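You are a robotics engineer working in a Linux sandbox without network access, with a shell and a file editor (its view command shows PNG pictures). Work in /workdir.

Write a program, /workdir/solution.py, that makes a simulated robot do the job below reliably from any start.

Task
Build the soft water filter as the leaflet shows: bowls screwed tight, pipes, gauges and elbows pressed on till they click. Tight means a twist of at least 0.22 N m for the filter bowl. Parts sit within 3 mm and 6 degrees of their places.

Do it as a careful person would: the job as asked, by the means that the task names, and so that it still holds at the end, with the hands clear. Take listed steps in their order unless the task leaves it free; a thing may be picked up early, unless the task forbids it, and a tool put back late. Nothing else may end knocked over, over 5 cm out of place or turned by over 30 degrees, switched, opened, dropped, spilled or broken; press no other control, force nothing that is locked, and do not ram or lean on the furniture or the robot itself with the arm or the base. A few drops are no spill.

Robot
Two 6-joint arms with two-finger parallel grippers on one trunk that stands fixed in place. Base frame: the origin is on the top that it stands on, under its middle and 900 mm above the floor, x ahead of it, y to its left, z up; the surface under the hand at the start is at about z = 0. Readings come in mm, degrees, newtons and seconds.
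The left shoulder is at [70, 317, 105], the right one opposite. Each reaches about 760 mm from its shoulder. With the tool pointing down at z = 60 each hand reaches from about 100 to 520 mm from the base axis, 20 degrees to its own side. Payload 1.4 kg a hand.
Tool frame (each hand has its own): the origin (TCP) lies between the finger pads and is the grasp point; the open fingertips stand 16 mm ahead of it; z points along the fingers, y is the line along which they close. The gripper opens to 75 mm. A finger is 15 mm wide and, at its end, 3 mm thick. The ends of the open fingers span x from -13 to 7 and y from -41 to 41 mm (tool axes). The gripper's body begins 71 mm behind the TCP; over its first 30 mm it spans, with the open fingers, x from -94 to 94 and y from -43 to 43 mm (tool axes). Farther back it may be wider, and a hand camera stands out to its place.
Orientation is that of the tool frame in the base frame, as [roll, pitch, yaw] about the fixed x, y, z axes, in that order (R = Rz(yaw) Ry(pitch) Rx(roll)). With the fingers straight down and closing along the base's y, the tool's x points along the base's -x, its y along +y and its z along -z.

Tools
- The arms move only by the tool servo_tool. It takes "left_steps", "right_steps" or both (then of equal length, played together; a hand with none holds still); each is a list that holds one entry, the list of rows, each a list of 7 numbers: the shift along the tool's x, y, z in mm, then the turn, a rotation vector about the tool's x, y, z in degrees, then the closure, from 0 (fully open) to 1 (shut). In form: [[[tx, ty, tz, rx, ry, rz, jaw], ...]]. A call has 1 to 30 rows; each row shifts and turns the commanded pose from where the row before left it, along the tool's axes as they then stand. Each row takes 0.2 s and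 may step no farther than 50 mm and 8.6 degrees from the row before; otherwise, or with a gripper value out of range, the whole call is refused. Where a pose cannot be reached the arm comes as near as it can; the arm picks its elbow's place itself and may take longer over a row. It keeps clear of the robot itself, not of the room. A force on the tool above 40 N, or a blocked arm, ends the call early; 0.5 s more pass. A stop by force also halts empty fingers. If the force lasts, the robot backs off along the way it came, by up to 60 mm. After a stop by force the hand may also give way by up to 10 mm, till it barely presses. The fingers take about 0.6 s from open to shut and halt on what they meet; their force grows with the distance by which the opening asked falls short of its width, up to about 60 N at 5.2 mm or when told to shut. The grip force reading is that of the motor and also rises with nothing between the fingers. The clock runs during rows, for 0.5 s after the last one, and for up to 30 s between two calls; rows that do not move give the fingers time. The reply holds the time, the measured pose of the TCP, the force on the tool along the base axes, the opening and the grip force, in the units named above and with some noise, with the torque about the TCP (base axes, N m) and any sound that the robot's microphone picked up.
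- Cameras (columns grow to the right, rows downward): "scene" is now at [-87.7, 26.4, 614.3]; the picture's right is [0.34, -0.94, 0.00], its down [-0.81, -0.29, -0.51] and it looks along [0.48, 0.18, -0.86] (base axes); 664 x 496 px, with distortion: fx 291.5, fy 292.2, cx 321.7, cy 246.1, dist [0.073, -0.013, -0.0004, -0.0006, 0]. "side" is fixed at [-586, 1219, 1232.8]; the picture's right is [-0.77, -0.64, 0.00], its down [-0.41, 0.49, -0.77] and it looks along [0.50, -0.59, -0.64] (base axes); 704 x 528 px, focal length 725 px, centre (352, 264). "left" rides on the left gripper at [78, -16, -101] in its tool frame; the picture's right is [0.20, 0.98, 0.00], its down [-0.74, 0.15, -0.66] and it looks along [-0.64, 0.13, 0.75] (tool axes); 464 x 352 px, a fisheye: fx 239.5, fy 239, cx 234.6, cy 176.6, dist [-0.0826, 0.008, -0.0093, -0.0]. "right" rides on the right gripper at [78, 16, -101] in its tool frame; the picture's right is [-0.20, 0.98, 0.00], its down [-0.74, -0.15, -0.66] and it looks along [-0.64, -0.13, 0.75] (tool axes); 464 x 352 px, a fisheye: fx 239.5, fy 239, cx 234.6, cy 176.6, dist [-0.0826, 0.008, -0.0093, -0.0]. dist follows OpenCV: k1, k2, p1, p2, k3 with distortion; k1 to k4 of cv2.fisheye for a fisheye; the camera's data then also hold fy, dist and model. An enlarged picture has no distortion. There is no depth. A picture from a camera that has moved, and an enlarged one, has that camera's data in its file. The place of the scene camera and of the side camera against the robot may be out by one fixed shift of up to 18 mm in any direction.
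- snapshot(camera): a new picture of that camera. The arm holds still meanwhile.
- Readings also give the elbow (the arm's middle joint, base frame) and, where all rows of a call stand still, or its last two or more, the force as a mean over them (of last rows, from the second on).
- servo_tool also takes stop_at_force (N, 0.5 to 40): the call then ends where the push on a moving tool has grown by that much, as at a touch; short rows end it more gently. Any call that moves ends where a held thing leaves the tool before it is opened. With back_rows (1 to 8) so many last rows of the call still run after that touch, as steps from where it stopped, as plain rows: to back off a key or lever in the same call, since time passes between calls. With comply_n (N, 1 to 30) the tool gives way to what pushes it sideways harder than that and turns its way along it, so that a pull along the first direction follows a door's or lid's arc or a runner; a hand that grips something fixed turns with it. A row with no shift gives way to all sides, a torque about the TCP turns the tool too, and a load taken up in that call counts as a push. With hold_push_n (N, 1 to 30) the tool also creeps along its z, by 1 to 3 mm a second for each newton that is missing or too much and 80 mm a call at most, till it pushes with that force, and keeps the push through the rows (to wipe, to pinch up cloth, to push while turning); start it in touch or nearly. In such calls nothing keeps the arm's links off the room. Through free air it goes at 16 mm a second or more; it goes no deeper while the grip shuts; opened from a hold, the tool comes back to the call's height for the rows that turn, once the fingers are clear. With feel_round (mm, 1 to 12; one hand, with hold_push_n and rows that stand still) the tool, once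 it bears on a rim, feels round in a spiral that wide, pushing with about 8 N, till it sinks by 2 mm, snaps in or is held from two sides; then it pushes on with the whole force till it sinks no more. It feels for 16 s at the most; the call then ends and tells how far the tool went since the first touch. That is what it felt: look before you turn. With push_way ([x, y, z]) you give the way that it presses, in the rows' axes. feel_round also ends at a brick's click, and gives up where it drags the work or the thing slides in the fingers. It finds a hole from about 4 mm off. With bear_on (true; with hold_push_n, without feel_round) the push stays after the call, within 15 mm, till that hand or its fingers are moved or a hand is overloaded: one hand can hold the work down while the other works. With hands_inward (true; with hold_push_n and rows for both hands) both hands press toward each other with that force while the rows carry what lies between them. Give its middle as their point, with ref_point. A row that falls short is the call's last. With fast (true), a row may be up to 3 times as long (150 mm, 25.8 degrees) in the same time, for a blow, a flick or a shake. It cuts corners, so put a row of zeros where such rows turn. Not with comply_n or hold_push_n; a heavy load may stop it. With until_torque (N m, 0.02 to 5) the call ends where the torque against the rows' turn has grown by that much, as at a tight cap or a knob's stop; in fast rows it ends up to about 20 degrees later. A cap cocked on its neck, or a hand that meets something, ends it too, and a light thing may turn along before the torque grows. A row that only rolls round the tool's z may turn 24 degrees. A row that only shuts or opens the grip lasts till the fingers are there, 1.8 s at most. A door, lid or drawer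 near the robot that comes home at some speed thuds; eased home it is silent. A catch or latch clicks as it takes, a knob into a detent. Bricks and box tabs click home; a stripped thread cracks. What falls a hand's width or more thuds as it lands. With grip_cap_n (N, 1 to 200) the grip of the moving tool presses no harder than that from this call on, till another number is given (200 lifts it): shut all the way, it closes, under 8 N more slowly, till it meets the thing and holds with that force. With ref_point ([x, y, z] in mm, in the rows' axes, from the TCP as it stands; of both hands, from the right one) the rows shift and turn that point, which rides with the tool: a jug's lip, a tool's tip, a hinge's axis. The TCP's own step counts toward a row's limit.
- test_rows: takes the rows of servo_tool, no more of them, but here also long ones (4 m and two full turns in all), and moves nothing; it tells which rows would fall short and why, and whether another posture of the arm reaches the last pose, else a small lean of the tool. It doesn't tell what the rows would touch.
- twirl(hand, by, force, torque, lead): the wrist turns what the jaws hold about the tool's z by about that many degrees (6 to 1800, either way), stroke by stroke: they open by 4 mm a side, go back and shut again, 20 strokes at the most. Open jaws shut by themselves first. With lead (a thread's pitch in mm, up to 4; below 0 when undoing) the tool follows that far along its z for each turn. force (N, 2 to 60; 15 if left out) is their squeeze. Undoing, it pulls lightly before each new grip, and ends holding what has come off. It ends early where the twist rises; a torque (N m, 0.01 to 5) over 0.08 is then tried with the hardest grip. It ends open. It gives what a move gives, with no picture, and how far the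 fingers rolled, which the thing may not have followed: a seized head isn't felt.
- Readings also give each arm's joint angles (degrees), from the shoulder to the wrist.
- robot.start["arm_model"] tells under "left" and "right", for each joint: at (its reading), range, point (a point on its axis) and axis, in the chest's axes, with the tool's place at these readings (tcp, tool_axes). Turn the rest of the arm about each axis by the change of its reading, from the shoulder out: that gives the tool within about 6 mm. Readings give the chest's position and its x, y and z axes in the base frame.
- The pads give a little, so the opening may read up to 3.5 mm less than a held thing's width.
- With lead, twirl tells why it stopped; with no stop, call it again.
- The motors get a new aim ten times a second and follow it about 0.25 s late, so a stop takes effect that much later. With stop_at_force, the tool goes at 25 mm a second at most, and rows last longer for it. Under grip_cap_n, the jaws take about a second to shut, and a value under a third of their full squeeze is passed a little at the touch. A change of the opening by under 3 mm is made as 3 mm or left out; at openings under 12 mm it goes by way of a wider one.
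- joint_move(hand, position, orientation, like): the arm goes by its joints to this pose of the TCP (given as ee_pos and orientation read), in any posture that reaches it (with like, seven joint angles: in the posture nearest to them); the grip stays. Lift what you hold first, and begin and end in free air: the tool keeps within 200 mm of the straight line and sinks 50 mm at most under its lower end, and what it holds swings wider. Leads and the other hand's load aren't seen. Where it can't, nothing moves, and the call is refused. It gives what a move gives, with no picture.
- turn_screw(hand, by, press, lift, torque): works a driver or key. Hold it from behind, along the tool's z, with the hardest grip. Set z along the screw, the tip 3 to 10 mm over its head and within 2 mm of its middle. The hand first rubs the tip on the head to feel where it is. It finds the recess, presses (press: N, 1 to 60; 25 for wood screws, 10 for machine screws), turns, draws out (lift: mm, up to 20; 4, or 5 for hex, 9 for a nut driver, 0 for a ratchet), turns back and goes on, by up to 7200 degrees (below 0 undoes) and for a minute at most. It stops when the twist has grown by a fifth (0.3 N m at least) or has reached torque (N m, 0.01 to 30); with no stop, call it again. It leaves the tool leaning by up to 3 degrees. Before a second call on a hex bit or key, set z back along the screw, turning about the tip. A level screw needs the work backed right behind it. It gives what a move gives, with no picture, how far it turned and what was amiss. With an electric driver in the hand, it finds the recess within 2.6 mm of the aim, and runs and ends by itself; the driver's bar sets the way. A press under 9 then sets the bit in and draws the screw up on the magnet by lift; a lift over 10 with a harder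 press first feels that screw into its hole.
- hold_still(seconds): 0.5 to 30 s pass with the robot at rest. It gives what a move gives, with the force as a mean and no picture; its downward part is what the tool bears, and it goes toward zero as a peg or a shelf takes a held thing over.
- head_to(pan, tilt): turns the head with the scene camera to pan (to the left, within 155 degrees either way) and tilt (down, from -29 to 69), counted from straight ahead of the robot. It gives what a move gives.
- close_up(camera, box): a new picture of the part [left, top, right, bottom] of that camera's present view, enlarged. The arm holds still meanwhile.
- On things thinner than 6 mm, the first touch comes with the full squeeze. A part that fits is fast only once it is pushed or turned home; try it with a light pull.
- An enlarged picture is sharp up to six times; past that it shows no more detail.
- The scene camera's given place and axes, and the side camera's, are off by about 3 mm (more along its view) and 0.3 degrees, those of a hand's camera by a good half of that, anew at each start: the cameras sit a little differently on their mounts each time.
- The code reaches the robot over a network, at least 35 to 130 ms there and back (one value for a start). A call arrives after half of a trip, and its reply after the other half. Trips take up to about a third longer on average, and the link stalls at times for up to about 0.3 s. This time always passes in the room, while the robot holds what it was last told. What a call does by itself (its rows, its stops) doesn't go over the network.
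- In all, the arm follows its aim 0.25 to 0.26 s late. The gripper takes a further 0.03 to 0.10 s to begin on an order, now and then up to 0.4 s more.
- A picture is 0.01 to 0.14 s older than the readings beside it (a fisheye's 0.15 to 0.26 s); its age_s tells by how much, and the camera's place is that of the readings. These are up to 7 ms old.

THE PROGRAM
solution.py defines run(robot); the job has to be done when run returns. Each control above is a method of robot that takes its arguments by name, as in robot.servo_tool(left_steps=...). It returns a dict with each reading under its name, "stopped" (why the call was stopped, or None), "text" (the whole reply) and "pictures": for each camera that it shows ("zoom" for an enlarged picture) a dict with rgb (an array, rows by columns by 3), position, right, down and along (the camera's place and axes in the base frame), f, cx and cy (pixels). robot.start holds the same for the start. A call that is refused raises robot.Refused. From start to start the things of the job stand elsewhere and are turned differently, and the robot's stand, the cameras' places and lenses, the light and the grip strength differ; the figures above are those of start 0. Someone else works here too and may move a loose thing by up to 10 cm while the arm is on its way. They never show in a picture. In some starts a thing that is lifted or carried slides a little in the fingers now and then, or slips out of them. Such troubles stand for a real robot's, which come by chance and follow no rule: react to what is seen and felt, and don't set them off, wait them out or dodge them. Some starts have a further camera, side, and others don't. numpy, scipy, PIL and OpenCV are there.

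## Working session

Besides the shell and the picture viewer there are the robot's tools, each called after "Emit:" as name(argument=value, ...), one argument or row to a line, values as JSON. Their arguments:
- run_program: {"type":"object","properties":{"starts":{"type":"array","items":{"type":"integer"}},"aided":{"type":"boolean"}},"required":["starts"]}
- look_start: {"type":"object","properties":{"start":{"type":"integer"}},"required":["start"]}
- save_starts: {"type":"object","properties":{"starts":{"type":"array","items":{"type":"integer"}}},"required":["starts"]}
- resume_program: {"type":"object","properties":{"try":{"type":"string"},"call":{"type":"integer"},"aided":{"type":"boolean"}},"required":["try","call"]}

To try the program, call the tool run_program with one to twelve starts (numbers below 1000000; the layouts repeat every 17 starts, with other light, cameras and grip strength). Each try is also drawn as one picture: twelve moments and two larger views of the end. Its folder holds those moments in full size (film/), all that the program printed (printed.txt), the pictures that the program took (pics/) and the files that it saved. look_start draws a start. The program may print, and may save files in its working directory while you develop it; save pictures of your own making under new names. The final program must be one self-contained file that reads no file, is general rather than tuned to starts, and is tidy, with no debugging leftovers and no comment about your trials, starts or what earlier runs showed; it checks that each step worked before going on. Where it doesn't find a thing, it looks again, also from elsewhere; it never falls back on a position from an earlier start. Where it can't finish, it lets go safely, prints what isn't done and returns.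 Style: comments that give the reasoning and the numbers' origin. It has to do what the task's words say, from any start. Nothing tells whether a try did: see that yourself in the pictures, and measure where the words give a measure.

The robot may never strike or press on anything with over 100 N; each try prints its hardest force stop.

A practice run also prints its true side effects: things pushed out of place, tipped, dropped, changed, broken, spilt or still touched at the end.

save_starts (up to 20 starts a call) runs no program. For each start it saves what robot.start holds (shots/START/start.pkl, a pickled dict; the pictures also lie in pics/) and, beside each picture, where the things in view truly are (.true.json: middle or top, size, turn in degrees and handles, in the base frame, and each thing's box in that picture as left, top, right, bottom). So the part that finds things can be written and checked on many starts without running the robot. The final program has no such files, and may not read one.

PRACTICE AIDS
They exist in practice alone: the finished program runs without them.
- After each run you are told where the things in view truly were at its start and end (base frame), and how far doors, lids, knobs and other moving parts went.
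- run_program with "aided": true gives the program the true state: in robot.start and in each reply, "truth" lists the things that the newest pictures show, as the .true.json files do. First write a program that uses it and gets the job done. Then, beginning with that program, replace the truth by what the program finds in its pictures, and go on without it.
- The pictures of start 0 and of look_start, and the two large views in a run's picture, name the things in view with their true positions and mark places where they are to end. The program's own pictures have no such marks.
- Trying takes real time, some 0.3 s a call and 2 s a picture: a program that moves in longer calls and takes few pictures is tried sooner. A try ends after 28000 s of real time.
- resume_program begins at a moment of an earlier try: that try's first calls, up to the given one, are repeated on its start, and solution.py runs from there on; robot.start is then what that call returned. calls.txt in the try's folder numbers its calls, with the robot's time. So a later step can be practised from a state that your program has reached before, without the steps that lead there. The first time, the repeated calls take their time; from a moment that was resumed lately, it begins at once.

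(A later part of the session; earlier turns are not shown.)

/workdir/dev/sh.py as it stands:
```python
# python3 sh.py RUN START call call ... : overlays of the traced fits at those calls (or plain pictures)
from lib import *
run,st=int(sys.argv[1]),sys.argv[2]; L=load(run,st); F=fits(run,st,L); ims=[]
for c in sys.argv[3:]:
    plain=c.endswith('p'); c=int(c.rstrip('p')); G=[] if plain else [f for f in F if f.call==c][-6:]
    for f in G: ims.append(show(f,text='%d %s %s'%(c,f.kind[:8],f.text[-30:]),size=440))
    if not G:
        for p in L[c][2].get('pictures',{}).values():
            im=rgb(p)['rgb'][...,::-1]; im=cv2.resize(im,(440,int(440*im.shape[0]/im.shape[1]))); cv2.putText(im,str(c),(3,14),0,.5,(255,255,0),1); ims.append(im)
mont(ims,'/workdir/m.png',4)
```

Emit:
run_program(
  starts=[65,66,67,68,69,70,71,72,73,75],
)

```text
start 65: the program ran to its end; ended at 1899 s after 1019 calls; force stops 0; side effects: none; picture: runs/034_start65/film.png
truly, at the start (base frame, mm): filter block middle [335.0, 180.0, 35.0], turned -90.0 degrees; sealing ring middle [340.0, -155.0, 19.0], turned -90.0 degrees; sediment cartridge middle [350.0, 480.0, 47.0], turned -90.0 degrees; sealing ring middle [340.0, -240.0, 19.0], turned -90.0 degrees; carbon cartridge middle [350.0, 565.0, 47.0], turned -90.0 degrees; sealing ring middle [440.0, -240.0, 19.0], turned -90.0 degrees; resin cartridge middle [350.0, 395.0, 47.0], turned -90.0 degrees; filter bowl middle [445.0, 395.0, 55.0], turned -90.0 degrees; filter bowl middle [445.0, 480.0, 55.0], turned -90.0 degrees; filter bowl middle [445.0, 565.0, 55.0], turned -90.0 degrees; inlet elbow middle [250.0, 558.0, 26.0], turned -90.0 degrees; outlet elbow middle [250.0, -238.0, 26.0], turned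 -90.0 degrees; pressure gauge middle [250.0, 480.0, 27.0], turned -90.0 degrees; link pipe middle [250.0, 402.0, 25.0], turned -90.0 degrees; pressure gauge middle [250.0, -160.0, 27.0], turned -90.0 degrees; link pipe middle [440.0, -150.0, 25.0], turned -90.0 degrees
truly, at the end (base frame, mm): filter block middle [336.0, 181.0, 35.0], turned -90.0 degrees; sealing ring middle [367.0, 271.0, 42.0], turned -16.0 degrees; sediment cartridge middle [368.0, 271.0, 77.0], turned -120.0 degrees; sealing ring middle [367.0, 180.0, 42.0], turned -44.0 degrees; carbon cartridge middle [367.0, 181.0, 77.0], turned -105.0 degrees; sealing ring middle [367.0, 90.0, 42.0], turned -15.0 degrees; resin cartridge middle [367.0, 91.0, 77.0], turned -136.0 degrees; filter bowl middle [368.0, 91.0, 90.0], turned -129.0 degrees; filter bowl middle [368.0, 181.0, 90.0], turned -120.0 degrees; filter bowl middle [368.0, 271.0, 90.0], turned -157.0 degrees; inlet elbow middle [290.0, 328.0, 56.0], turned -90.0 degrees; outlet elbow middle [290.0, 33.0, 56.0], turned -90.0 degrees; pressure gauge middle [290.0, 83.0, 57.0], turned -90.0 degrees; link pipe middle [290.0, 225.0, 55.0], turned -90.0 degrees; pressure gauge middle [290.0, 279.0, 57.0], turned -90.0 degrees; link pipe middle [290.0, 137.0, 55.0], turned -90.0 degrees
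The filter is built.
cpu 385

start 66: the program ran to its end; ended at 2114 s after 1157 calls; force stops 0; side effects: none; picture: runs/034_start66/film.png
truly, at the start (base frame, mm): filter block middle [335.0, 180.0, 35.0], turned -90.0 degrees; sealing ring middle [340.0, -155.0, 19.0], turned -90.0 degrees; sediment cartridge middle [350.0, 480.0, 47.0], turned -90.0 degrees; sealing ring middle [340.0, -240.0, 19.0], turned -90.0 degrees; carbon cartridge middle [350.0, 565.0, 47.0], turned -90.0 degrees; sealing ring middle [440.0, -240.0, 19.0], turned -90.0 degrees; resin cartridge middle [350.0, 395.0, 47.0], turned -90.0 degrees; filter bowl middle [445.0, 395.0, 55.0], turned -90.0 degrees; filter bowl middle [445.0, 480.0, 55.0], turned -90.0 degrees; filter bowl middle [445.0, 565.0, 55.0], turned -90.0 degrees; inlet elbow middle [250.0, 558.0, 26.0], turned -90.0 degrees; outlet elbow middle [250.0, -238.0, 26.0], turned -90.0 degrees; pressure gauge middle [250.0, 480.0, 27.0], turned -90.0 degrees; link pipe middle [250.0, 402.0, 25.0], turned -90.0 degrees; pressure gauge middle [250.0, -160.0, 27.0], turned -90.0 degrees; link pipe middle [440.0, -150.0, 25.0], turned -90.0 degrees
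truly, at the end (base frame, mm): filter block middle [335.0, 181.0, 35.0], turned -90.0 degrees; sealing ring middle [366.0, 271.0, 42.0], turned -15.0 degrees; sediment cartridge middle [366.0, 270.0, 77.0], turned -135.0 degrees; sealing ring middle [367.0, 181.0, 42.0], turned -45.0 degrees; carbon cartridge middle [366.0, 181.0, 77.0], turned -120.0 degrees; sealing ring middle [366.0, 91.0, 42.0], turned -16.0 degrees; resin cartridge middle [366.0, 91.0, 77.0], turned -150.0 degrees; filter bowl middle [367.0, 181.0, 90.0], turned -115.0 degrees; filter bowl middle [367.0, 91.0, 90.0], turned -134.0 degrees; filter bowl middle [367.0, 271.0, 90.0], turned -175.0 degrees; inlet elbow middle [289.0, 329.0, 56.0], turned -91.0 degrees; outlet elbow middle [289.0, 34.0, 56.0], turned -90.0 degrees; pressure gauge middle [289.0, 83.0, 57.0], turned -90.0 degrees; link pipe middle [289.0, 225.0, 55.0], turned -90.0 degrees; pressure gauge middle [289.0, 279.0, 57.0], turned -90.0 degrees; link pipe middle [289.0, 137.0, 55.0], turned -90.0 degrees
The filter is built.
cpu 394

start 67: the program ran to its end; ended at 1964 s after 1076 calls; force stops 0; side effects: none; picture: runs/034_start67/film.png
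truly, at the start (base frame, mm): filter block middle [300.0, 187.0, 35.0], turned -92.0 degrees; sealing ring middle [295.0, -148.0, 19.0], turned -92.0 degrees; sediment cartridge middle [324.0, 486.0, 47.0], turned -92.0 degrees; sealing ring middle [292.0, -233.0, 19.0], turned -92.0 degrees; carbon cartridge middle [327.0, 571.0, 47.0], turned -92.0 degrees; sealing ring middle [392.0, -236.0, 19.0], turned -92.0 degrees; resin cartridge middle [321.0, 401.0, 47.0], turned -92.0 degrees; filter bowl middle [416.0, 398.0, 55.0], turned -92.0 degrees; filter bowl middle [419.0, 483.0, 55.0], turned -92.0 degrees; filter bowl middle [422.0, 568.0, 55.0], turned -92.0 degrees; inlet elbow middle [227.0, 567.0, 26.0], turned -92.0 degrees; outlet elbow middle [202.0, -228.0, 26.0], turned -92.0 degrees; pressure gauge middle [224.0, 489.0, 27.0], turned -92.0 degrees; link pipe middle [222.0, 411.0, 25.0], turned -92.0 degrees; pressure gauge middle [204.0, -150.0, 27.0], turned -92.0 degrees; link pipe middle [395.0, -146.0, 25.0], turned -92.0 degrees
truly, at the end (base frame, mm): filter block middle [301.0, 187.0, 35.0], turned -92.0 degrees; sealing ring middle [335.0, 277.0, 42.0], turned -17.0 degrees; sediment cartridge middle [336.0, 276.0, 77.0], turned -109.0 degrees; sealing ring middle [334.0, 186.0, 42.0], turned -78.0 degrees; carbon cartridge middle [333.0, 186.0, 77.0], turned -107.0 degrees; sealing ring middle [329.0, 95.0, 42.0], turned -19.0 degrees; resin cartridge middle [329.0, 97.0, 77.0], turned -152.0 degrees; filter bowl middle [330.0, 96.0, 90.0], turned -122.0 degrees; filter bowl middle [333.0, 186.0, 90.0], turned -107.0 degrees; filter bowl middle [336.0, 276.0, 90.0], turned -146.0 degrees; inlet elbow middle [260.0, 336.0, 56.0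], turned -91.0 degrees; outlet elbow middle [250.0, 41.0, 56.0], turned -91.0 degrees; pressure gauge middle [252.0, 91.0, 57.0], turned -92.0 degrees; link pipe middle [256.0, 233.0, 55.0], turned -92.0 degrees; pressure gauge middle [258.0, 287.0, 57.0], turned -92.0 degrees; link pipe middle [253.0, 145.0, 55.0], turned -92.0 degrees
The filter is built.
cpu 395

start 68: the program ran to its end; ended at 1874 s after 1022 calls; force stops 0; side effects: none; picture: runs/034_start68/film.png
truly, at the start (base frame, mm): filter block middle [301.0, 186.0, 35.0], turned -89.0 degrees; sealing ring middle [312.0, -148.0, 19.0], turned -89.0 degrees; sediment cartridge middle [310.0, 487.0, 47.0], turned -89.0 degrees; sealing ring middle [313.0, -233.0, 19.0], turned -89.0 degrees; carbon cartridge middle [308.0, 572.0, 47.0], turned -89.0 degrees; sealing ring middle [413.0, -232.0, 19.0], turned -89.0 degrees; resin cartridge middle [312.0, 402.0, 47.0], turned -89.0 degrees; filter bowl middle [407.0, 403.0, 55.0], turned -89.0 degrees; filter bowl middle [405.0, 488.0, 55.0], turned -89.0 degrees; filter bowl middle [403.0, 573.0, 55.0], turned -89.0 degrees; inlet elbow middle [209.0, 562.0, 26.0], turned -89.0 degrees; outlet elbow middle [223.0, -233.0, 26.0], turned -89.0 degrees; pressure gauge middle [210.0, 485.0, 27.0], turned -89.0 degrees; link pipe middle [211.0, 407.0, 25.0], turned -89.0 degrees; pressure gauge middle [222.0, -155.0, 27.0], turned -89.0 degrees; link pipe middle [412.0, -142.0, 25.0], turned -89.0 degrees
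truly, at the end (base frame, mm): filter block middle [301.0, 187.0, 35.0], turned -89.0 degrees; sealing ring middle [330.0, 278.0, 42.0], turned -10.0 degrees; sediment cartridge middle [331.0, 277.0, 77.0], turned -120.0 degrees; sealing ring middle [334.0, 187.0, 42.0], turned -57.0 degrees; carbon cartridge middle [332.0, 187.0, 77.0], turned -119.0 degrees; sealing ring middle [334.0, 97.0, 42.0], turned -12.0 degrees; resin cartridge middle [334.0, 97.0, 77.0], turned -149.0 degrees; filter bowl middle [335.0, 97.0, 90.0], turned -115.0 degrees; filter bowl middle [333.0, 187.0, 90.0], turned -119.0 degrees; filter bowl middle [331.0, 277.0, 90.0], turned -176.0 degrees; inlet elbow middle [253.0, 333.0, 56.0], turned -89.0 degrees; outlet elbow middle [258.0, 38.0, 56.0], turned -89.0 degrees; pressure gauge middle [257.0, 88.0, 57.0], turned -89.0 degrees; link pipe middle [254.0, 230.0, 55.0], turned -89.0 degrees; pressure gauge middle [253.0, 284.0, 57.0], turned -89.0 degrees; link pipe middle [256.0, 142.0, 55.0], turned -89.0 degrees
sediment bowl: the bowl lies otherwise than planned for
The filter is built.
cpu 400

start 69: the program ran to its end; ended at 1932 s after 1062 calls; force stops 0; side effects: none; picture: runs/034_start69/film.png
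truly, at the start (base frame, mm): filter block middle [331.0, 182.0, 35.0], turned -90.0 degrees; sealing ring middle [335.0, -153.0, 19.0], turned -90.0 degrees; sediment cartridge middle [346.0, 482.0, 47.0], turned -90.0 degrees; sealing ring middle [335.0, -238.0, 19.0], turned -90.0 degrees; carbon cartridge middle [346.0, 567.0, 47.0], turned -90.0 degrees; sealing ring middle [435.0, -238.0, 19.0], turned -90.0 degrees; resin cartridge middle [346.0, 397.0, 47.0], turned -90.0 degrees; filter bowl middle [441.0, 397.0, 55.0], turned -90.0 degrees; filter bowl middle [441.0, 482.0, 55.0], turned -90.0 degrees; filter bowl middle [441.0, 567.0, 55.0], turned -90.0 degrees; inlet elbow middle [246.0, 560.0, 26.0], turned -90.0 degrees; outlet elbow middle [245.0, -235.0, 26.0], turned -90.0 degrees; pressure gauge middle [246.0, 482.0, 27.0], turned -90.0 degrees; link pipe middle [246.0, 404.0, 25.0], turned -90.0 degrees; pressure gauge middle [245.0, -158.0, 27.0], turned -90.0 degrees; link pipe middle [435.0, -148.0, 25.0], turned -90.0 degrees
truly, at the end (base frame, mm): filter block middle [331.0, 183.0, 35.0], turned -90.0 degrees; sealing ring middle [363.0, 274.0, 42.0], turned -23.0 degrees; sediment cartridge middle [364.0, 272.0, 77.0], turned -135.0 degrees; sealing ring middle [364.0, 183.0, 42.0], turned -33.0 degrees; carbon cartridge middle [363.0, 183.0, 77.0], turned -120.0 degrees; sealing ring middle [363.0, 92.0, 42.0], turned -16.0 degrees; resin cartridge middle [363.0, 93.0, 77.0], turned -150.0 degrees; filter bowl middle [363.0, 93.0, 90.0], turned -115.0 degrees; filter bowl middle [363.0, 183.0, 90.0], turned -114.0 degrees; filter bowl middle [363.0, 273.0, 90.0], turned -160.0 degrees; inlet elbow middle [285.0, 331.0, 56.0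], turned -90.0 degrees; outlet elbow middle [285.0, 36.0, 56.0], turned -90.0 degrees; pressure gauge middle [285.0, 85.0, 57.0], turned -90.0 degrees; link pipe middle [285.0, 227.0, 55.0], turned -90.0 degrees; pressure gauge middle [285.0, 281.0, 57.0], turned -90.0 degrees; link pipe middle [285.0, 139.0, 55.0], turned -90.0 degrees
The filter is built.
cpu 388

start 70: the program ran to its end; ended at 1840 s after 993 calls; force stops 0; side effects: none; picture: runs/034_start70/film.png
truly, at the start (base frame, mm): filter block middle [326.0, 192.0, 35.0], turned -90.0 degrees; sealing ring middle [330.0, -143.0, 19.0], turned -90.0 degrees; sediment cartridge middle [343.0, 492.0, 47.0], turned -90.0 degrees; sealing ring middle [329.0, -228.0, 19.0], turned -90.0 degrees; carbon cartridge middle [343.0, 577.0, 47.0], turned -90.0 degrees; sealing ring middle [429.0, -228.0, 19.0], turned -90.0 degrees; resin cartridge middle [342.0, 407.0, 47.0], turned -90.0 degrees; filter bowl middle [437.0, 407.0, 55.0], turned -90.0 degrees; filter bowl middle [438.0, 492.0, 55.0], turned -90.0 degrees; filter bowl middle [438.0, 577.0, 55.0], turned -90.0 degrees; inlet elbow middle [243.0, 570.0, 26.0], turned -90.0 degrees; outlet elbow middle [239.0, -225.0, 26.0], turned -90.0 degrees; pressure gauge middle [243.0, 493.0, 27.0], turned -90.0 degrees; link pipe middle [242.0, 415.0, 25.0], turned -90.0 degrees; pressure gauge middle [240.0, -147.0, 27.0], turned -90.0 degrees; link pipe middle [430.0, -138.0, 25.0], turned -90.0 degrees
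truly, at the end (base frame, mm): filter block middle [326.0, 193.0, 35.0], turned -90.0 degrees; sealing ring middle [359.0, 283.0, 42.0], turned -14.0 degrees; sediment cartridge middle [359.0, 282.0, 77.0], turned -123.0 degrees; sealing ring middle [359.0, 192.0, 42.0], turned -59.0 degrees; carbon cartridge middle [358.0, 192.0, 77.0], turned -106.0 degrees; sealing ring middle [357.0, 102.0, 42.0], turned -17.0 degrees; resin cartridge middle [357.0, 103.0, 77.0], turned -135.0 degrees; filter bowl middle [358.0, 103.0, 90.0], turned -135.0 degrees; filter bowl middle [358.0, 193.0, 90.0], turned -120.0 degrees; filter bowl middle [359.0, 283.0, 90.0], turned -134.0 degrees; inlet elbow middle [282.0, 341.0, 56.0], turned -90.0 degrees; outlet elbow middle [279.0, 46.0, 56.0], turned -90.0 degrees; pressure gauge middle [280.0, 95.0, 57.0], turned -90.0 degrees; link pipe middle [281.0, 237.0, 55.0], turned -90.0 degrees; pressure gauge middle [281.0, 291.0, 57.0], turned -90.0 degrees; link pipe middle [280.0, 149.0, 55.0], turned -91.0 degrees
The filter is built.
cpu 387

start 71: the program ran to its end; ended at 2034 s after 1046 calls; force stops 0; side effects: none; picture: runs/034_start71/film.png
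truly, at the start (base frame, mm): filter block middle [335.0, 180.0, 35.0], turned -90.0 degrees; sealing ring middle [340.0, -155.0, 19.0], turned -90.0 degrees; sediment cartridge middle [350.0, 480.0, 47.0], turned -90.0 degrees; sealing ring middle [340.0, -240.0, 19.0], turned -90.0 degrees; carbon cartridge middle [350.0, 565.0, 47.0], turned -90.0 degrees; sealing ring middle [440.0, -240.0, 19.0], turned -90.0 degrees; resin cartridge middle [350.0, 395.0, 47.0], turned -90.0 degrees; filter bowl middle [445.0, 395.0, 55.0], turned -90.0 degrees; filter bowl middle [445.0, 480.0, 55.0], turned -90.0 degrees; filter bowl middle [445.0, 565.0, 55.0], turned -90.0 degrees; inlet elbow middle [250.0, 558.0, 26.0], turned -90.0 degrees; outlet elbow middle [250.0, -238.0, 26.0], turned -90.0 degrees; pressure gauge middle [250.0, 480.0, 27.0], turned -90.0 degrees; link pipe middle [250.0, 402.0, 25.0], turned -90.0 degrees; pressure gauge middle [250.0, -160.0, 27.0], turned -90.0 degrees; link pipe middle [440.0, -150.0, 25.0], turned -90.0 degrees
truly, at the end (base frame, mm): filter block middle [335.0, 181.0, 35.0], turned -90.0 degrees; sealing ring middle [367.0, 271.0, 42.0], turned -29.0 degrees; sediment cartridge middle [366.0, 271.0, 77.0], turned -116.0 degrees; sealing ring middle [368.0, 180.0, 42.0], turned -43.0 degrees; carbon cartridge middle [367.0, 181.0, 77.0], turned -120.0 degrees; sealing ring middle [366.0, 90.0, 42.0], turned -16.0 degrees; resin cartridge middle [367.0, 91.0, 77.0], turned -135.0 degrees; filter bowl middle [367.0, 91.0, 90.0], turned -135.0 degrees; filter bowl middle [367.0, 181.0, 90.0], turned -130.0 degrees; filter bowl middle [367.0, 271.0, 90.0], turned -142.0 degrees; inlet elbow middle [289.0, 328.0, 56.0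], turned -90.0 degrees; outlet elbow middle [289.0, 33.0, 56.0], turned -90.0 degrees; pressure gauge middle [289.0, 83.0, 57.0], turned -90.0 degrees; link pipe middle [289.0, 225.0, 55.0], turned -90.0 degrees; pressure gauge middle [289.0, 279.0, 57.0], turned -89.0 degrees; link pipe middle [289.0, 137.0, 55.0], turned -90.0 degrees
inlet elbow: the left arm was stopped: stopped in row 13 (left hand): the held thing left the tool; the commanded pose is now the measured one
inlet elbow: the inlet elbow is not where it was
The filter is built.
cpu 413

start 72: the program ran to its end; ended at 2165 s after 1166 calls; force stops 0; side effects: none; picture: runs/034_start72/film.png
truly, at the start (base frame, mm): filter block middle [335.0, 180.0, 35.0], turned -90.0 degrees; sealing ring middle [340.0, -155.0, 19.0], turned -90.0 degrees; sediment cartridge middle [350.0, 480.0, 47.0], turned -90.0 degrees; sealing ring middle [340.0, -240.0, 19.0], turned -90.0 degrees; carbon cartridge middle [350.0, 565.0, 47.0], turned -90.0 degrees; sealing ring middle [440.0, -240.0, 19.0], turned -90.0 degrees; resin cartridge middle [350.0, 395.0, 47.0], turned -90.0 degrees; filter bowl middle [445.0, 395.0, 55.0], turned -90.0 degrees; filter bowl middle [445.0, 480.0, 55.0], turned -90.0 degrees; filter bowl middle [445.0, 565.0, 55.0], turned -90.0 degrees; inlet elbow middle [250.0, 558.0, 26.0], turned -90.0 degrees; outlet elbow middle [250.0, -238.0, 26.0], turned -90.0 degrees; pressure gauge middle [250.0, 480.0, 27.0], turned -90.0 degrees; link pipe middle [250.0, 402.0, 25.0], turned -90.0 degrees; pressure gauge middle [250.0, -160.0, 27.0], turned -90.0 degrees; link pipe middle [440.0, -150.0, 25.0], turned -90.0 degrees
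truly, at the end (base frame, mm): filter block middle [335.0, 180.0, 35.0], turned -90.0 degrees; sealing ring middle [367.0, 271.0, 42.0], turned -14.0 degrees; sediment cartridge middle [368.0, 270.0, 77.0], turned -120.0 degrees; sealing ring middle [368.0, 180.0, 42.0], turned -44.0 degrees; carbon cartridge middle [367.0, 181.0, 77.0], turned -105.0 degrees; sealing ring middle [366.0, 90.0, 42.0], turned -16.0 degrees; resin cartridge middle [366.0, 90.0, 77.0], turned -137.0 degrees; filter bowl middle [367.0, 90.0, 90.0], turned -133.0 degrees; filter bowl middle [367.0, 180.0, 90.0], turned -120.0 degrees; filter bowl middle [368.0, 270.0, 90.0], turned -160.0 degrees; inlet elbow middle [290.0, 328.0, 56.0], turned -91.0 degrees; outlet elbow middle [289.0, 33.0, 56.0], turned -90.0 degrees; pressure gauge middle [289.0, 83.0, 57.0], turned -90.0 degrees; link pipe middle [289.0, 225.0, 55.0], turned -90.0 degrees; pressure gauge middle [290.0, 279.0, 57.0], turned -90.0 degrees; link pipe middle [289.0, 137.0, 55.0], turned -90.0 degrees
inlet elbow: the left arm was stopped: stopped in row 19 (left hand): the held thing left the tool; the commanded pose is now the measured one
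The filter is built.
cpu 399

start 73: the program ran to its end; ended at 1911 s after 1043 calls; force stops 0; side effects: none; picture: runs/034_start73/film.png
truly, at the start (base frame, mm): filter block middle [319.0, 191.0, 35.0], turned -90.0 degrees; sealing ring middle [324.0, -144.0, 19.0], turned -90.0 degrees; sediment cartridge middle [334.0, 491.0, 47.0], turned -90.0 degrees; sealing ring middle [324.0, -229.0, 19.0], turned -90.0 degrees; carbon cartridge middle [334.0, 576.0, 47.0], turned -90.0 degrees; sealing ring middle [424.0, -229.0, 19.0], turned -90.0 degrees; resin cartridge middle [334.0, 406.0, 47.0], turned -90.0 degrees; filter bowl middle [429.0, 406.0, 55.0], turned -90.0 degrees; filter bowl middle [429.0, 491.0, 55.0], turned -90.0 degrees; filter bowl middle [429.0, 576.0, 55.0], turned -90.0 degrees; inlet elbow middle [234.0, 568.0, 26.0], turned -90.0 degrees; outlet elbow middle [234.0, -227.0, 26.0], turned -90.0 degrees; pressure gauge middle [234.0, 491.0, 27.0], turned -90.0 degrees; link pipe middle [234.0, 413.0, 25.0], turned -90.0 degrees; pressure gauge middle [234.0, -149.0, 27.0], turned -90.0 degrees; link pipe middle [424.0, -139.0, 25.0], turned -90.0 degrees
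truly, at the end (base frame, mm): filter block middle [319.0, 192.0, 35.0], turned -90.0 degrees; sealing ring middle [351.0, 282.0, 42.0], turned -21.0 degrees; sediment cartridge middle [351.0, 281.0, 77.0], turned -120.0 degrees; sealing ring middle [352.0, 191.0, 42.0], turned -54.0 degrees; carbon cartridge middle [351.0, 191.0, 77.0], turned -106.0 degrees; sealing ring middle [350.0, 101.0, 42.0], turned -14.0 degrees; resin cartridge middle [351.0, 101.0, 77.0], turned -150.0 degrees; filter bowl middle [351.0, 101.0, 90.0], turned -115.0 degrees; filter bowl middle [351.0, 191.0, 90.0], turned -114.0 degrees; filter bowl middle [352.0, 281.0, 90.0], turned -75.0 degrees; inlet elbow middle [274.0, 339.0, 56.0], turned -90.0 degrees; outlet elbow middle [273.0, 44.0, 56.0], turned -90.0 degrees; pressure gauge middle [273.0, 94.0, 57.0], turned -90.0 degrees; link pipe middle [274.0, 236.0, 55.0], turned -90.0 degrees; pressure gauge middle [274.0, 290.0, 57.0], turned -90.0 degrees; link pipe middle [273.0, 148.0, 55.0], turned -90.0 degrees
sediment bowl: the bowl is not where it was
The filter is built.
cpu 403

start 75: the program ran to its end; ended at 1913 s after 1021 calls; force stops 0; side effects: none; picture: runs/034_start75/film.png
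truly, at the start (base frame, mm): filter block middle [293.0, 188.0, 35.0], turned -91.0 degrees; sealing ring middle [291.0, -147.0, 19.0], turned -91.0 degrees; sediment cartridge middle [314.0, 487.0, 47.0], turned -91.0 degrees; sealing ring middle [289.0, -232.0, 19.0], turned -91.0 degrees; carbon cartridge middle [316.0, 572.0, 47.0], turned -91.0 degrees; sealing ring middle [389.0, -235.0, 19.0], turned -91.0 degrees; resin cartridge middle [313.0, 402.0, 47.0], turned -91.0 degrees; filter bowl middle [408.0, 400.0, 55.0], turned -91.0 degrees; filter bowl middle [409.0, 485.0, 55.0], turned -91.0 degrees; filter bowl middle [411.0, 570.0, 55.0], turned -91.0 degrees; inlet elbow middle [216.0, 567.0, 26.0], turned -91.0 degrees; outlet elbow middle [199.0, -228.0, 26.0], turned -91.0 degrees; pressure gauge middle [214.0, 489.0, 27.0], turned -91.0 degrees; link pipe middle [213.0, 411.0, 25.0], turned -91.0 degrees; pressure gauge middle [201.0, -151.0, 27.0], turned -91.0 degrees; link pipe middle [391.0, -145.0, 25.0], turned -91.0 degrees
truly, at the end (base frame, mm): filter block middle [294.0, 188.0, 35.0], turned -91.0 degrees; sealing ring middle [327.0, 278.0, 42.0], turned -20.0 degrees; sediment cartridge middle [327.0, 277.0, 77.0], turned -136.0 degrees; sealing ring middle [326.0, 186.0, 42.0], turned -77.0 degrees; carbon cartridge middle [325.0, 188.0, 77.0], turned -107.0 degrees; sealing ring middle [324.0, 96.0, 42.0], turned -18.0 degrees; resin cartridge middle [323.0, 97.0, 77.0], turned -151.0 degrees; filter bowl middle [324.0, 97.0, 90.0], turned -116.0 degrees; filter bowl middle [326.0, 187.0, 90.0], turned -117.0 degrees; filter bowl middle [328.0, 277.0, 90.0], turned -131.0 degrees; inlet elbow middle [251.0, 337.0, 56.0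], turned -91.0 degrees; outlet elbow middle [244.0, 42.0, 56.0], turned -91.0 degrees; pressure gauge middle [245.0, 91.0, 57.0], turned -91.0 degrees; link pipe middle [249.0, 233.0, 55.0], turned -91.0 degrees; pressure gauge middle [250.0, 287.0, 57.0], turned -91.0 degrees; link pipe middle [247.0, 145.0, 55.0], turned -91.0 degrees
The filter is built.
cpu 402
```

```bash
cd /workdir/dev; cp -r src src_034; for s in 71 72; do echo == $s; grep -n -A45 "left the tool" ../runs/034_start$s/trace.txt | grep -v "~" | cut -c1-170 | head -40; done
```

```text
== 71
919: 943     ! servo_tool stopped in row 13 (left hand): the held thing left the tool; the commanded pose is now the measured one ['stopped in row 13 (left hand): the hel
920: 943  # inlet elbow: the left arm was stopped: stopped in row 13 (left hand): the held thing left the tool; the commanded pose is now the measured one
921- 944    gripped 0.00 44.4
== 72
981:1000     ! servo_tool stopped in row 19 (left hand): the held thing left the tool; the commanded pose is now the measured one ['stopped in row 19 (left hand): the hel
982:1000  # inlet elbow: the left arm was stopped: stopped in row 19 (left hand): the held thing left the tool; the commanded pose is now the measured one
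983-1001    gripped 0.00 44.3
```

View /workdir/runs/034_start71/film.png

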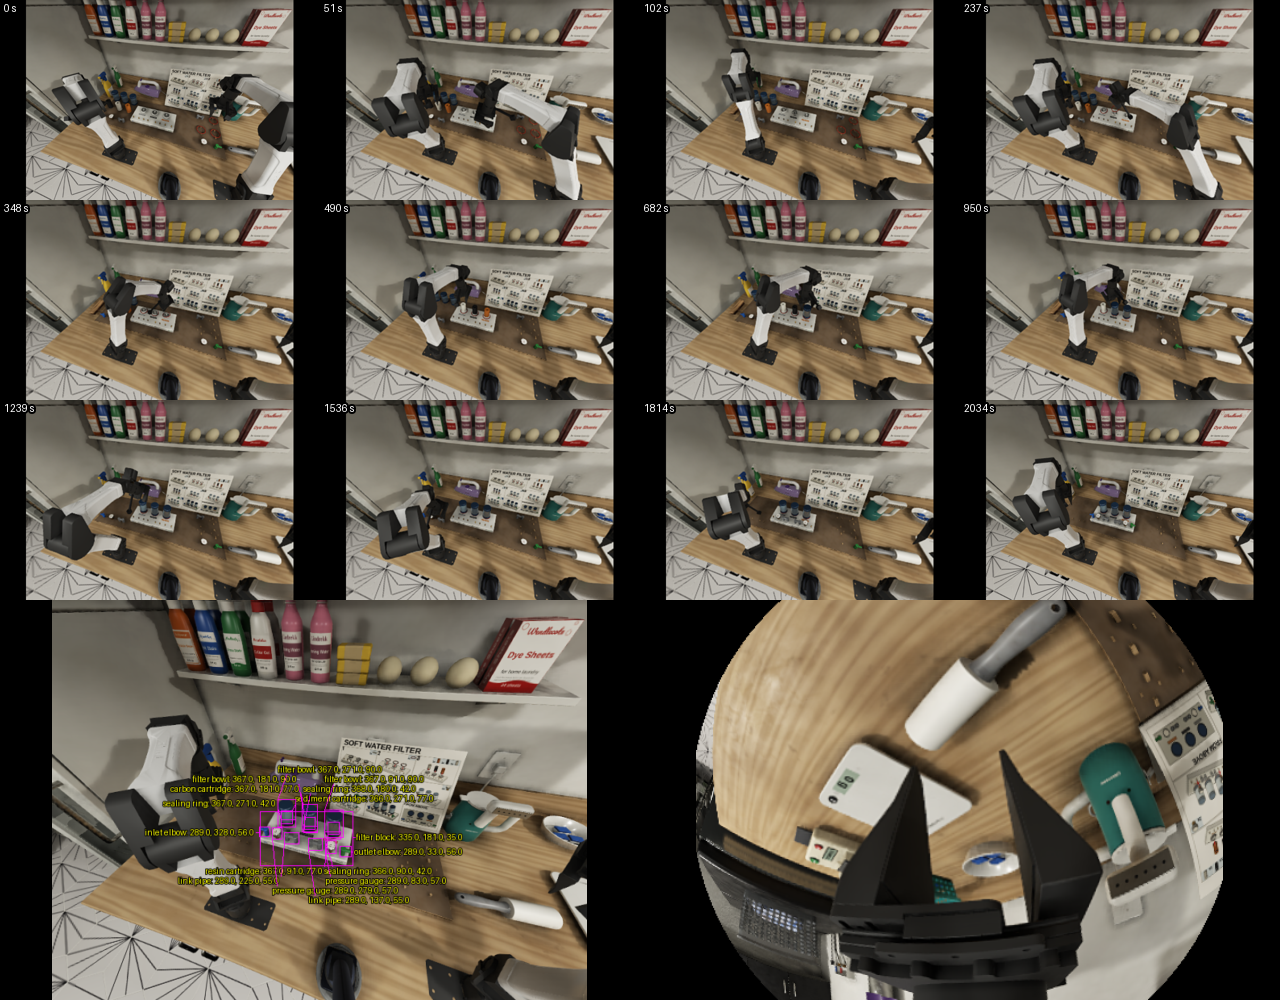

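```bash
cd /workdir/dev; cat tr.sh; grep -v "^ *[0-9]* ~" ../runs/034_start71/trace.txt | awk '$1>=925 && $1<=1000' | cut -c1-180; echo; grep -v "^ *[0-9]* ~" ../runs/034_start72/trace.txt | awk '$1>=985 && $1<=1100' | cut -c1-180
```

```text
#!/bin/bash
# tr.sh RUN START [from] [to]
f=$(ls -d /workdir/runs/$(printf %03d $1)_start$2)/trace.txt
grep -v '^ *[0-9]* ~' $f | awk -v a=${3:-0} -v b=${4:-99999} '($1+0>=a && $1+0<=b) || $1+0==0' | grep -v "None \[.stops so far" | cut -c1-200
 926    block left [0.4 1.1 0.5 0.3 0.1 0. ] s0.97 c0.88 v0.15 q0.28 n66
 927    review [-0.5 -0.5  0.3] 0.01 0.00 s0.98 c0.90 v1.00 q0.91 n153
 928    checkpoint inlet elbow 928
 928  SEAT free spot left [246.6 542.3  15.2] pitch 45 yaw -269.6 30.4 cost 1.7 0.43 0.00
 932    inspect inlet elbow [ 1.1 -4.5 -1.1  0.3  0.4  0.3] [247.8 537.8  14.1] s1.00 c0.73 v1.00 q0.81 n103
 934    inspect inlet elbow [ 0.9 -0.5 -0.   0.3  0.4 -0.3] [249.1 537.6  14.8] s0.98 c0.59 v1.00 q0.70 n94
 940    gripped 16.8 58.1
 941    slid? inlet elbow [-1.6  0.6 -0.1 -4.6  0.3 -0.2] s1.00 c0.48 v0.53 q0.64 n47 0.87
 941    held inlet elbow [-1.6  0.6 -0.1 -4.6  0.3 -0.2] [15.   0.3 24.8] s1.00 c0.48 v0.53 q0.64 n47
 943     ! servo_tool stopped in row 13 (left hand): the held thing left the tool; the commanded pose is now the measured one ['stopped in row 13 (left hand): the held thing left t
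 943  # inlet elbow: the left arm was stopped: stopped in row 13 (left hand): the held thing left the tool; the commanded pose is now the measured one
 944    gripped 0.00 44.4
 951    found inlet elbow [297.8 493.9  32.6] 0 -14.7 0.00 0.92
 951  SEAT inlet elbow left [297.8 493.9  13.3] pitch 15 yaw 75.3 -269.6 cost 0.01 0.20 1.9
 954    other? [-16.5  11.8   0.4   0.   -0.   85.7] s0.13 c0.01 v0.91 q0.04 n15 0.01
 954    inspect inlet elbow [-16.5  11.8   0.4   0.   -0.   85.7] [281.3 505.7  13.7] s0.13 c0.01 v0.91 q0.04 n15
 954  # inlet elbow: the inlet elbow is not where it was
 961    found inlet elbow [222.4 531.8  22.7] -90 -31.6 90.4 0.77
 961  SEAT free spot left [236.9 522.9  22.8] pitch 36 yaw -31.6 -66.8 cost 0.92 36.3 0.47
 964    block left [ 1.6  0.   2.2 -0.1 -0.2  0.1] s0.60 c0.63 v0.19 q0.17 n44
 964    block left [ 0.9 -0.2  3.2  0.  -0.3  0.3] s0.74 c0.65 v0.19 q0.21 n53
 964    block left [-0.3 -0.4  3.7  0.1 -0.4  0.5] s0.79 c0.67 v0.18 q0.22 n55
 964    block left [-0.5 -0.3  3.8  0.1 -0.5  0.6] s0.80 c0.67 v0.18 q0.22 n56
 965    inspect inlet elbow [ 0.2 -1.3  1.6 -1.3  1.1  0.3] [237.  521.6  24.3] s0.99 c0.84 v1.00 q0.88 n129
 967    inspect inlet elbow [ 0.5 -0.8 -0.  -0.1  0.4 -0.1] [237.5 520.9  24.3] s0.98 c0.82 v1.00 q0.85 n126
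 969    gripped 31.8 57.7
 970    held inlet elbow [ 0.1 -0.3  0.3 -0.   0.2  0.4] [-19.   -7.6  26.3] s0.94 c0.61 v0.62 q0.68 n76
 973    held inlet elbow [-0.   0.   0.1 -0.  -0.9 -0.7] [-18.9  -7.6  26.3] s0.92 c0.59 v0.61 q0.66 n73
 974    block left [-2.  -0.3  0.4 -0.   0.3  0. ] s1.00 c0.89 v0.07 q0.13 n37
 978  SEAT inlet elbow left [333.4 495.   13.3] pitch 8 yaw 30.2 -269.6 cost 0.03 0.00 1.9
 982    inspect inlet elbow [-0.4 -2.3  1.5  0.5 -0.4  0.5] [333.  492.7  14.7] s0.98 c0.97 v1.00 q0.96 n125
 984    inspect inlet elbow [ 1.1 -1.4  0.5  0.4 -0.2 -0.3] [333.6 491.   14.3] s1.00 c0.90 v1.00 q0.93 n126
 987    gripped 16.8 58.0
 988    held inlet elbow [-0.1  0.2  0.8  0.4 -0.  -0.1] [ 4.1  0.  28. ] s0.95 c0.57 v0.47 q0.62 n55
 991    held inlet elbow [-0.  -0.1  0.2  0.   0.1 -0.2] [ 4.2  0.1 27.8] s0.95 c0.59 v0.47 q0.63 n55
 992    block left [ 1.5  0.2 -0.4  0.  -0.1 -0.2] s1.00 c0.71 v0.15 q0.24 n82
 992    offset [ 0.2 -1.  20.7]
 998    held inlet elbow [ 0.1 -0.   0.   0.  -0.2  0.1] [ 4.2  0.  27.8] s0.97 c0.43 v0.47 q0.55 n56
 999    block left [ 0.3  0.4  0.3  0.1 -0.1  0.1] s1.00 c0.46 v0.11 q0.14 n61
 999    offset [ 0.8 -0.4 -0.2]
1000    entered 13.6 5.9 [-0.1, 0.3, 0.1]

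 987    block left [ 0.7  1.   0.1  0.1  0.  -0. ] s0.98 c0.91 v0.19 q0.34 n81
 988    review [-0.3 -0.6  0.5] 0.20 -0.00 s0.94 c0.90 v1.00 q0.88 n149
 989    checkpoint inlet elbow 989
 989  SEAT free spot left [249.6 543.1  20.5] pitch 45 yaw -269.5 30.4 cost 1.7 0.44 0.00
 992    inspect inlet elbow [-0.1 -1.  -0.8  0.1  0.2  0.4] [249.5 542.   19.7] s0.97 c0.74 v1.00 q0.79 n102
 994    inspect inlet elbow [ 1.6 -0.6 -0.1  0.1  0.3 -0.4] [251.5 541.6  20.1] s0.98 c0.64 v1.00 q0.73 n96
 997    gripped 16.7 57.7
 998    held inlet elbow [-0.3  0.1 -0.1 -0.6  0.3 -0. ] [16.4  0.4 24.8] s1.00 c0.50 v0.56 q0.65 n49
1000     ! servo_tool stopped in row 19 (left hand): the held thing left the tool; the commanded pose is now the measured one ['stopped in row 19 (left hand): the held thing left t
1000  # inlet elbow: the left arm was stopped: stopped in row 19 (left hand): the held thing left the tool; the commanded pose is now the measured one
1001    gripped 0.00 44.3
1008    found inlet elbow [335.2 471.6  37.9] 0 -43.8 0.00 0.97
1008  SEAT inlet elbow left [335.2 471.6  18.9] pitch 8 yaw 46.2 -269.6 cost 0.03 0.01 1.8
1011    inspect inlet elbow [ 1.2 -1.3  1.   0.3 -0.2 -0.2] [336.4 470.4  19.9] s0.99 c0.96 v1.00 q0.97 n126
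1013    inspect inlet elbow [ 0.  -0.4  0.   0.2 -0.1  0. ] [336.  469.8  19.3] s0.99 c0.89 v1.00 q0.92 n125
1016    gripped 16.9 57.7
1017    held inlet elbow [ 0.4 -0.1  0.3  0.1 -0.1  0. ] [ 3.7  0.1 29. ] s1.00 c0.49 v0.46 q0.59 n57
1020    held inlet elbow [-0.1 -0.   0.2  0.1  0.3  0. ] [ 3.8  0.2 28.8] s0.98 c0.62 v0.46 q0.66 n55
1021    block left [ 0.9  0.  -0.4 -0.  -0.1 -0.2] s0.95 c0.81 v0.15 q0.24 n76
1021    offset [-0.1 -0.2 18.8]
1023    held inlet elbow [ 0.1 -0.1  0.1 -0.  -0.1  0.4] [ 3.8  0.1 28.8] s0.96 c0.52 v0.46 q0.58 n54
1024    block left [ 0.4  0.1  0.3  0.  -0.  -0. ] s0.93 c0.65 v0.11 q0.15 n54
1024    offset [-0.  -0.1  0.6]
1025    entered 13.6 6.0 [0.5, -1.5, 0.9]
1026    lowered 0 [-0.1 -0.4  1.6] [0.9, -1.0, 4.4]
1027    pressed 8 [-0.3  0.6  1.3] [0.5, 0.7, 12.4] 16.9
1028     ! servo_tool None ['heard: snap']
1028    pressed 12 [-0.1 -0.4 -0. ] [0.1, 0.6, 14.6] 16.9
1032    block left [ 0.6 -0.1  0.1 -0.  -0.1 -0. ] s1.00 c0.77 v0.10 q0.17 n55
1033    review [0.2 0.1 0.3] 0.53 -0.19 s0.99 c0.70 v0.87 q0.78 n110
1034    checkpoint outlet elbow 1034
1034  SEAT outlet elbow right [ 256.4 -239.4   18.8] pitch 15 yaw -268.5 -269.6 cost 0.01 0.71 1.4
1040    block right [0. 0. 0. 0. 0. 0.] s0.00 c0.00 v0.00 q0.00 n0
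1041    inspect outlet elbow [-1.1 -0.2 -0.8 -0.1  0.4 -0.8] [ 255.3 -239.6   18.1] s1.00 c0.94 v1.00 q0.96 n122
1044    inspect outlet elbow [-0.3 -0.9  0.  -0.   0.4 -0.3] [ 255.6 -240.3   18.6] s1.00 c0.87 v1.00 q0.91 n122
1048    gripped 16.9 58.3
1049    held outlet elbow [ 0.2 -0.3  0.2 -0.   0.2 -0.4] [ 6.6  0.  29. ] s0.93 c0.91 v0.67 q0.87 n80
1052    held outlet elbow [ 0.1 -0.   0.  -0.1  0.  -0.3] [ 6.7 -0.1 29. ] s0.92 c0.84 v0.67 q0.82 n79
1053    block right [-0.6  0.7 -0.2  0.1  0.1  0. ] s0.98 c0.95 v0.18 q0.34 n83
1053    offset [ 0.9 -1.4 19.4]
1059    held outlet elbow [ 0.   0.  -0.1 -0.1  0.  -0.1] [ 6.6 -0.1 29. ] s0.94 c0.82 v0.67 q0.82 n81
1060    block right [ 0.2  0.2 -0.6  0.1  0.1  0.1] s0.98 c0.95 v0.13 q0.25 n57
1060    offset [-0.8  0.3  0.1]
1061    entered 13.6 13.1 [-0.3, 1.0, 5.9]
1064    held outlet elbow [ 0.  -0.2  0.2 -0.1 -0.2  0.1] [ 6.8 -0.1 28.8] s0.95 c0.82 v0.67 q0.83 n82
1065    block right [ 0.2  0.  -0.2  0.   0.  -0. ] s0.98 c0.96 v0.12 q0.24 n53
1065    offset [-0.8  0.1 -1.9]
1069    held outlet elbow [-0.   0.1 -0.2 -0.   0.1 -0. ] [ 6.7 -0.1 29. ] s0.91 c0.81 v0.67 q0.79 n78
1070    block right [ 0.3 -0.4 -0.3  0.  -0.  -0.1] s0.97 c0.97 v0.13 q0.25 n57
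1070    offset [-0.2  1.5  0. ]
1075    held outlet elbow [-0. -0.  0.  0.  0. -0.] [ 6.7 -0.1 29. ] s0.93 c0.81 v0.67 q0.80 n80
1076    block right [-0.1  0.3 -0.1  0.   0.  -0. ] s0.98 c0.97 v0.13 q0.26 n58
1076    offset [0.1 1.3 0.2]
1082    held outlet elbow [-0.  0. -0.  0.  0.  0.] [ 6.7 -0.1 29. ] s0.94 c0.83 v0.67 q0.83 n81
1083    block right [ 0.4 -0.2 -0.4  0.  -0.  -0. ] s0.95 c0.96 v0.13 q0.25 n56
1083    offset [-0.3  1.   0.4]
1084    entered 13.6 12.8 [0.6, 1.5, 3.9]
1087    held outlet elbow [ 0.   0.1 -0.1  0.   0.  -0. ] [ 6.6 -0.1 29.2] s0.93 c0.82 v0.67 q0.81 n80
1088    block right [-0.3 -0.1 -0.2  0.   0.   0.1] s0.97 c0.97 v0.13 q0.25 n56
1088    offset [-0.8 -0.4  0.6]
1091    held outlet elbow [-0.  -0.1  0.2  0.1 -0.1  0.1] [ 6.6 -0.  29. ] s0.94 c0.81 v0.67 q0.82 n81
1092    block right [-0.2  0.2 -0.   0.   0.  -0. ] s0.97 c0.98 v0.13 q0.25 n57
1092    offset [-0.1  1.1  0.7]
1095    held outlet elbow [ 0.  -0.  -0.1 -0.1  0.   0. ] [ 6.7 -0.1 29. ] s0.91 c0.85 v0.67 q0.81 n78
1096    block right [-0.1  0.1 -0.3  0.   0.   0.1] s0.95 c0.96 v0.14 q0.26 n58
1096    offset [-0.1  1.1  1.1]
1097    entered 13.6 13.5 [-0.5, 1.0, 7.3]
1099    held outlet elbow [-0.  -0.  -0.  -0.   0.1 -0.1] [ 6.7 -0.1 29. ] s0.93 c0.83 v0.67 q0.82 n80
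1100    block right [ 0.8  0.  -0.   0.1 -0.  -0. ] s0.97 c0.97 v0.14 q0.26 n58
1100    offset [-0.5  1.1  0.9]
```

```bash
cd /workdir/runs; for f in 02[3-9]*/trace.txt 03[0-4]*/trace.txt; do awk -v f=$f '/SEAT/{s=$0} /! servo_tool.*left the tool/{print f, substr(s,1,110), "@", $1, $7}' $f; done; echo; grep -h "SEAT free spot" 034*/trace.txt 030*/trace.txt 027*/trace.txt | cut -c1-120; cd ../dev; python3 sh.py 34 71 941 949 951 954 961
```

```text
026_start47/trace.txt  261  SEAT resin bowl left [400.1 479.4  12.4] pitch 30 yaw 0.93 -29.0 cost 0.52 0.59 0.15 @ 274 8
026_start47/trace.txt  470  SEAT carbon bowl left [401.8 395.1  11.9] pitch 38 yaw 1.0 -29.0 cost 1.1 0.06 0.17 @ 483 8
026_start47/trace.txt  684  SEAT sediment bowl left [399.3 565.   12.2] pitch 45 yaw 46.0 -14.0 cost 1.7 1.3 0.16 @ 696 7
030_start54/trace.txt  956  SEAT free spot left [257.7 546.5  11.6] pitch 45 yaw -269.8 30.1 cost 1.7 0.37 0.00 @ 969 16
033_start13/trace.txt  846  SEAT inlet elbow left [289.3 516.6  13.7] pitch 15 yaw 45.7 -269.3 cost 0.01 0.05 2.1 @ 856 13
034_start71/trace.txt  928  SEAT free spot left [246.6 542.3  15.2] pitch 45 yaw -269.6 30.4 cost 1.7 0.43 0.00 @ 943 13
034_start72/trace.txt  989  SEAT free spot left [249.6 543.1  20.5] pitch 45 yaw -269.5 30.4 cost 1.7 0.44 0.00 @ 1000 19

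 931  SEAT free spot left [248.8 552.9  11.1] pitch 45 yaw 90.0 29.9 cost 1.7 0.50 0.00
1028  SEAT free spot left [239.6 549.1  19.7] pitch 45 yaw -269.8 30.1 cost 1.7 0.52 0.00
 989  SEAT free spot left [214.  567.2  20.3] pitch 45 yaw 88.7 28.6 cost 1.7 0.70 0.00
 935  SEAT free spot left [209.3 564.5  12.2] pitch 45 yaw -269.0 45.9 cost 1.7 0.61 0.00
 930  SEAT free spot left [244.4 544.   17.1] pitch 45 yaw 89.8 30.0 cost 1.7 0.48 0.00
 888  SEAT free spot left [246.2 575.   21.7] pitch 45 yaw -269.7 30.3 cost 1.7 0.59 0.00
 928  SEAT free spot left [246.6 542.3  15.2] pitch 45 yaw -269.6 30.4 cost 1.7 0.43 0.00
 961  SEAT free spot left [236.9 522.9  22.8] pitch 36 yaw -31.6 -66.8 cost 0.92 36.3 0.47
 989  SEAT free spot left [249.6 543.1  20.5] pitch 45 yaw -269.5 30.4 cost 1.7 0.44 0.00
 948  SEAT free spot left [244.  574.5  18.5] pitch 45 yaw 89.9 29.8 cost 1.7 0.57 0.00
 924  SEAT free spot left [218.8 555.6  11.3] pitch 45 yaw 88.6 43.6 cost 1.7 0.60 0.00
 945  SEAT free spot left [250.7 566.9   9.2] pitch 45 yaw 89.5 30.0 cost 1.7 0.59 0.00
1330  SEAT free spot left [244.4 576.6   9.1] pitch 45 yaw -270.0 29.9 cost 1.7 0.54 0.00
 956  SEAT free spot left [257.7 546.5  11.6] pitch 45 yaw -269.8 30.1 cost 1.7 0.37 0.00
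 934  SEAT free spot left [237.1 558.6  15.6] pitch 45 yaw -269.7 45.3 cost 1.7 0.51 0.00
1023  SEAT free spot left [220.8 559.6  18.7] pitch 45 yaw -269.9 30.2 cost 1.7 0.45 0.00
 999  SEAT free spot left [250.5 562.   15.7] pitch 45 yaw 89.9 29.9 cost 1.7 0.44 0.00
 966  SEAT free spot left [220.8 568.3  13.1] pitch 45 yaw -269.9 30.0 cost 1.7 0.56 0.00
 999  SEAT free spot left [227.2 550.7   8.5] pitch 45 yaw -269.5 30.4 cost 1.7 0.46 0.00
 928  SEAT free spot left [230.8 561.1  11. ] pitch 45 yaw 88.5 28.5 cost 1.7 0.52 0.00
 955  SEAT free spot left [260.8 552.   17.8] pitch 45 yaw -270.0 29.9 cost 1.7 0.35 0.00
 999  SEAT free spot left [209.9 561.1  15.9] pitch 45 yaw -269.8 30.2 cost 1.7 0.57 0.00
 974  SEAT free spot left [246.1 562.9  21.5] pitch 45 yaw -269.7 30.3 cost 1.7 0.48 0.00
1139  SEAT free spot left [223.9 551.5  16.5] pitch 45 yaw 88.7 43.7 cost 1.7 0.49 0.00
 932  SEAT free spot left [231.2 557.6  10.2] pitch 45 yaw 88.6 28.5 cost 1.7 0.50 0.00
 967  SEAT free spot left [239.2 544.8  21. ] pitch 45 yaw 89.8 29.7 cost 1.7 0.42 0.00
 973  SEAT free spot left [257.5 542.   11.6] pitch 45 yaw 89.6 29.7 cost 1.7 0.42 0.00
 946  SEAT free spot left [213.3 559.5  14.3] pitch 45 yaw 68.7 46.3 cost 1.7 2.3 0.00
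 952  SEAT free spot left [211.7 559.   14.7] pitch 45 yaw -268.5 46.3 cost 1.7 1.5 0.00
1064  SEAT free spot left [207.1 553.3  14.5] pitch 45 yaw 88.9 43.8 cost 1.7 0.56 0.00
 975  SEAT free spot left [187.2 547.7  16. ] pitch 45 yaw -269.1 45.8 cost 1.7 0.51 0.00
```

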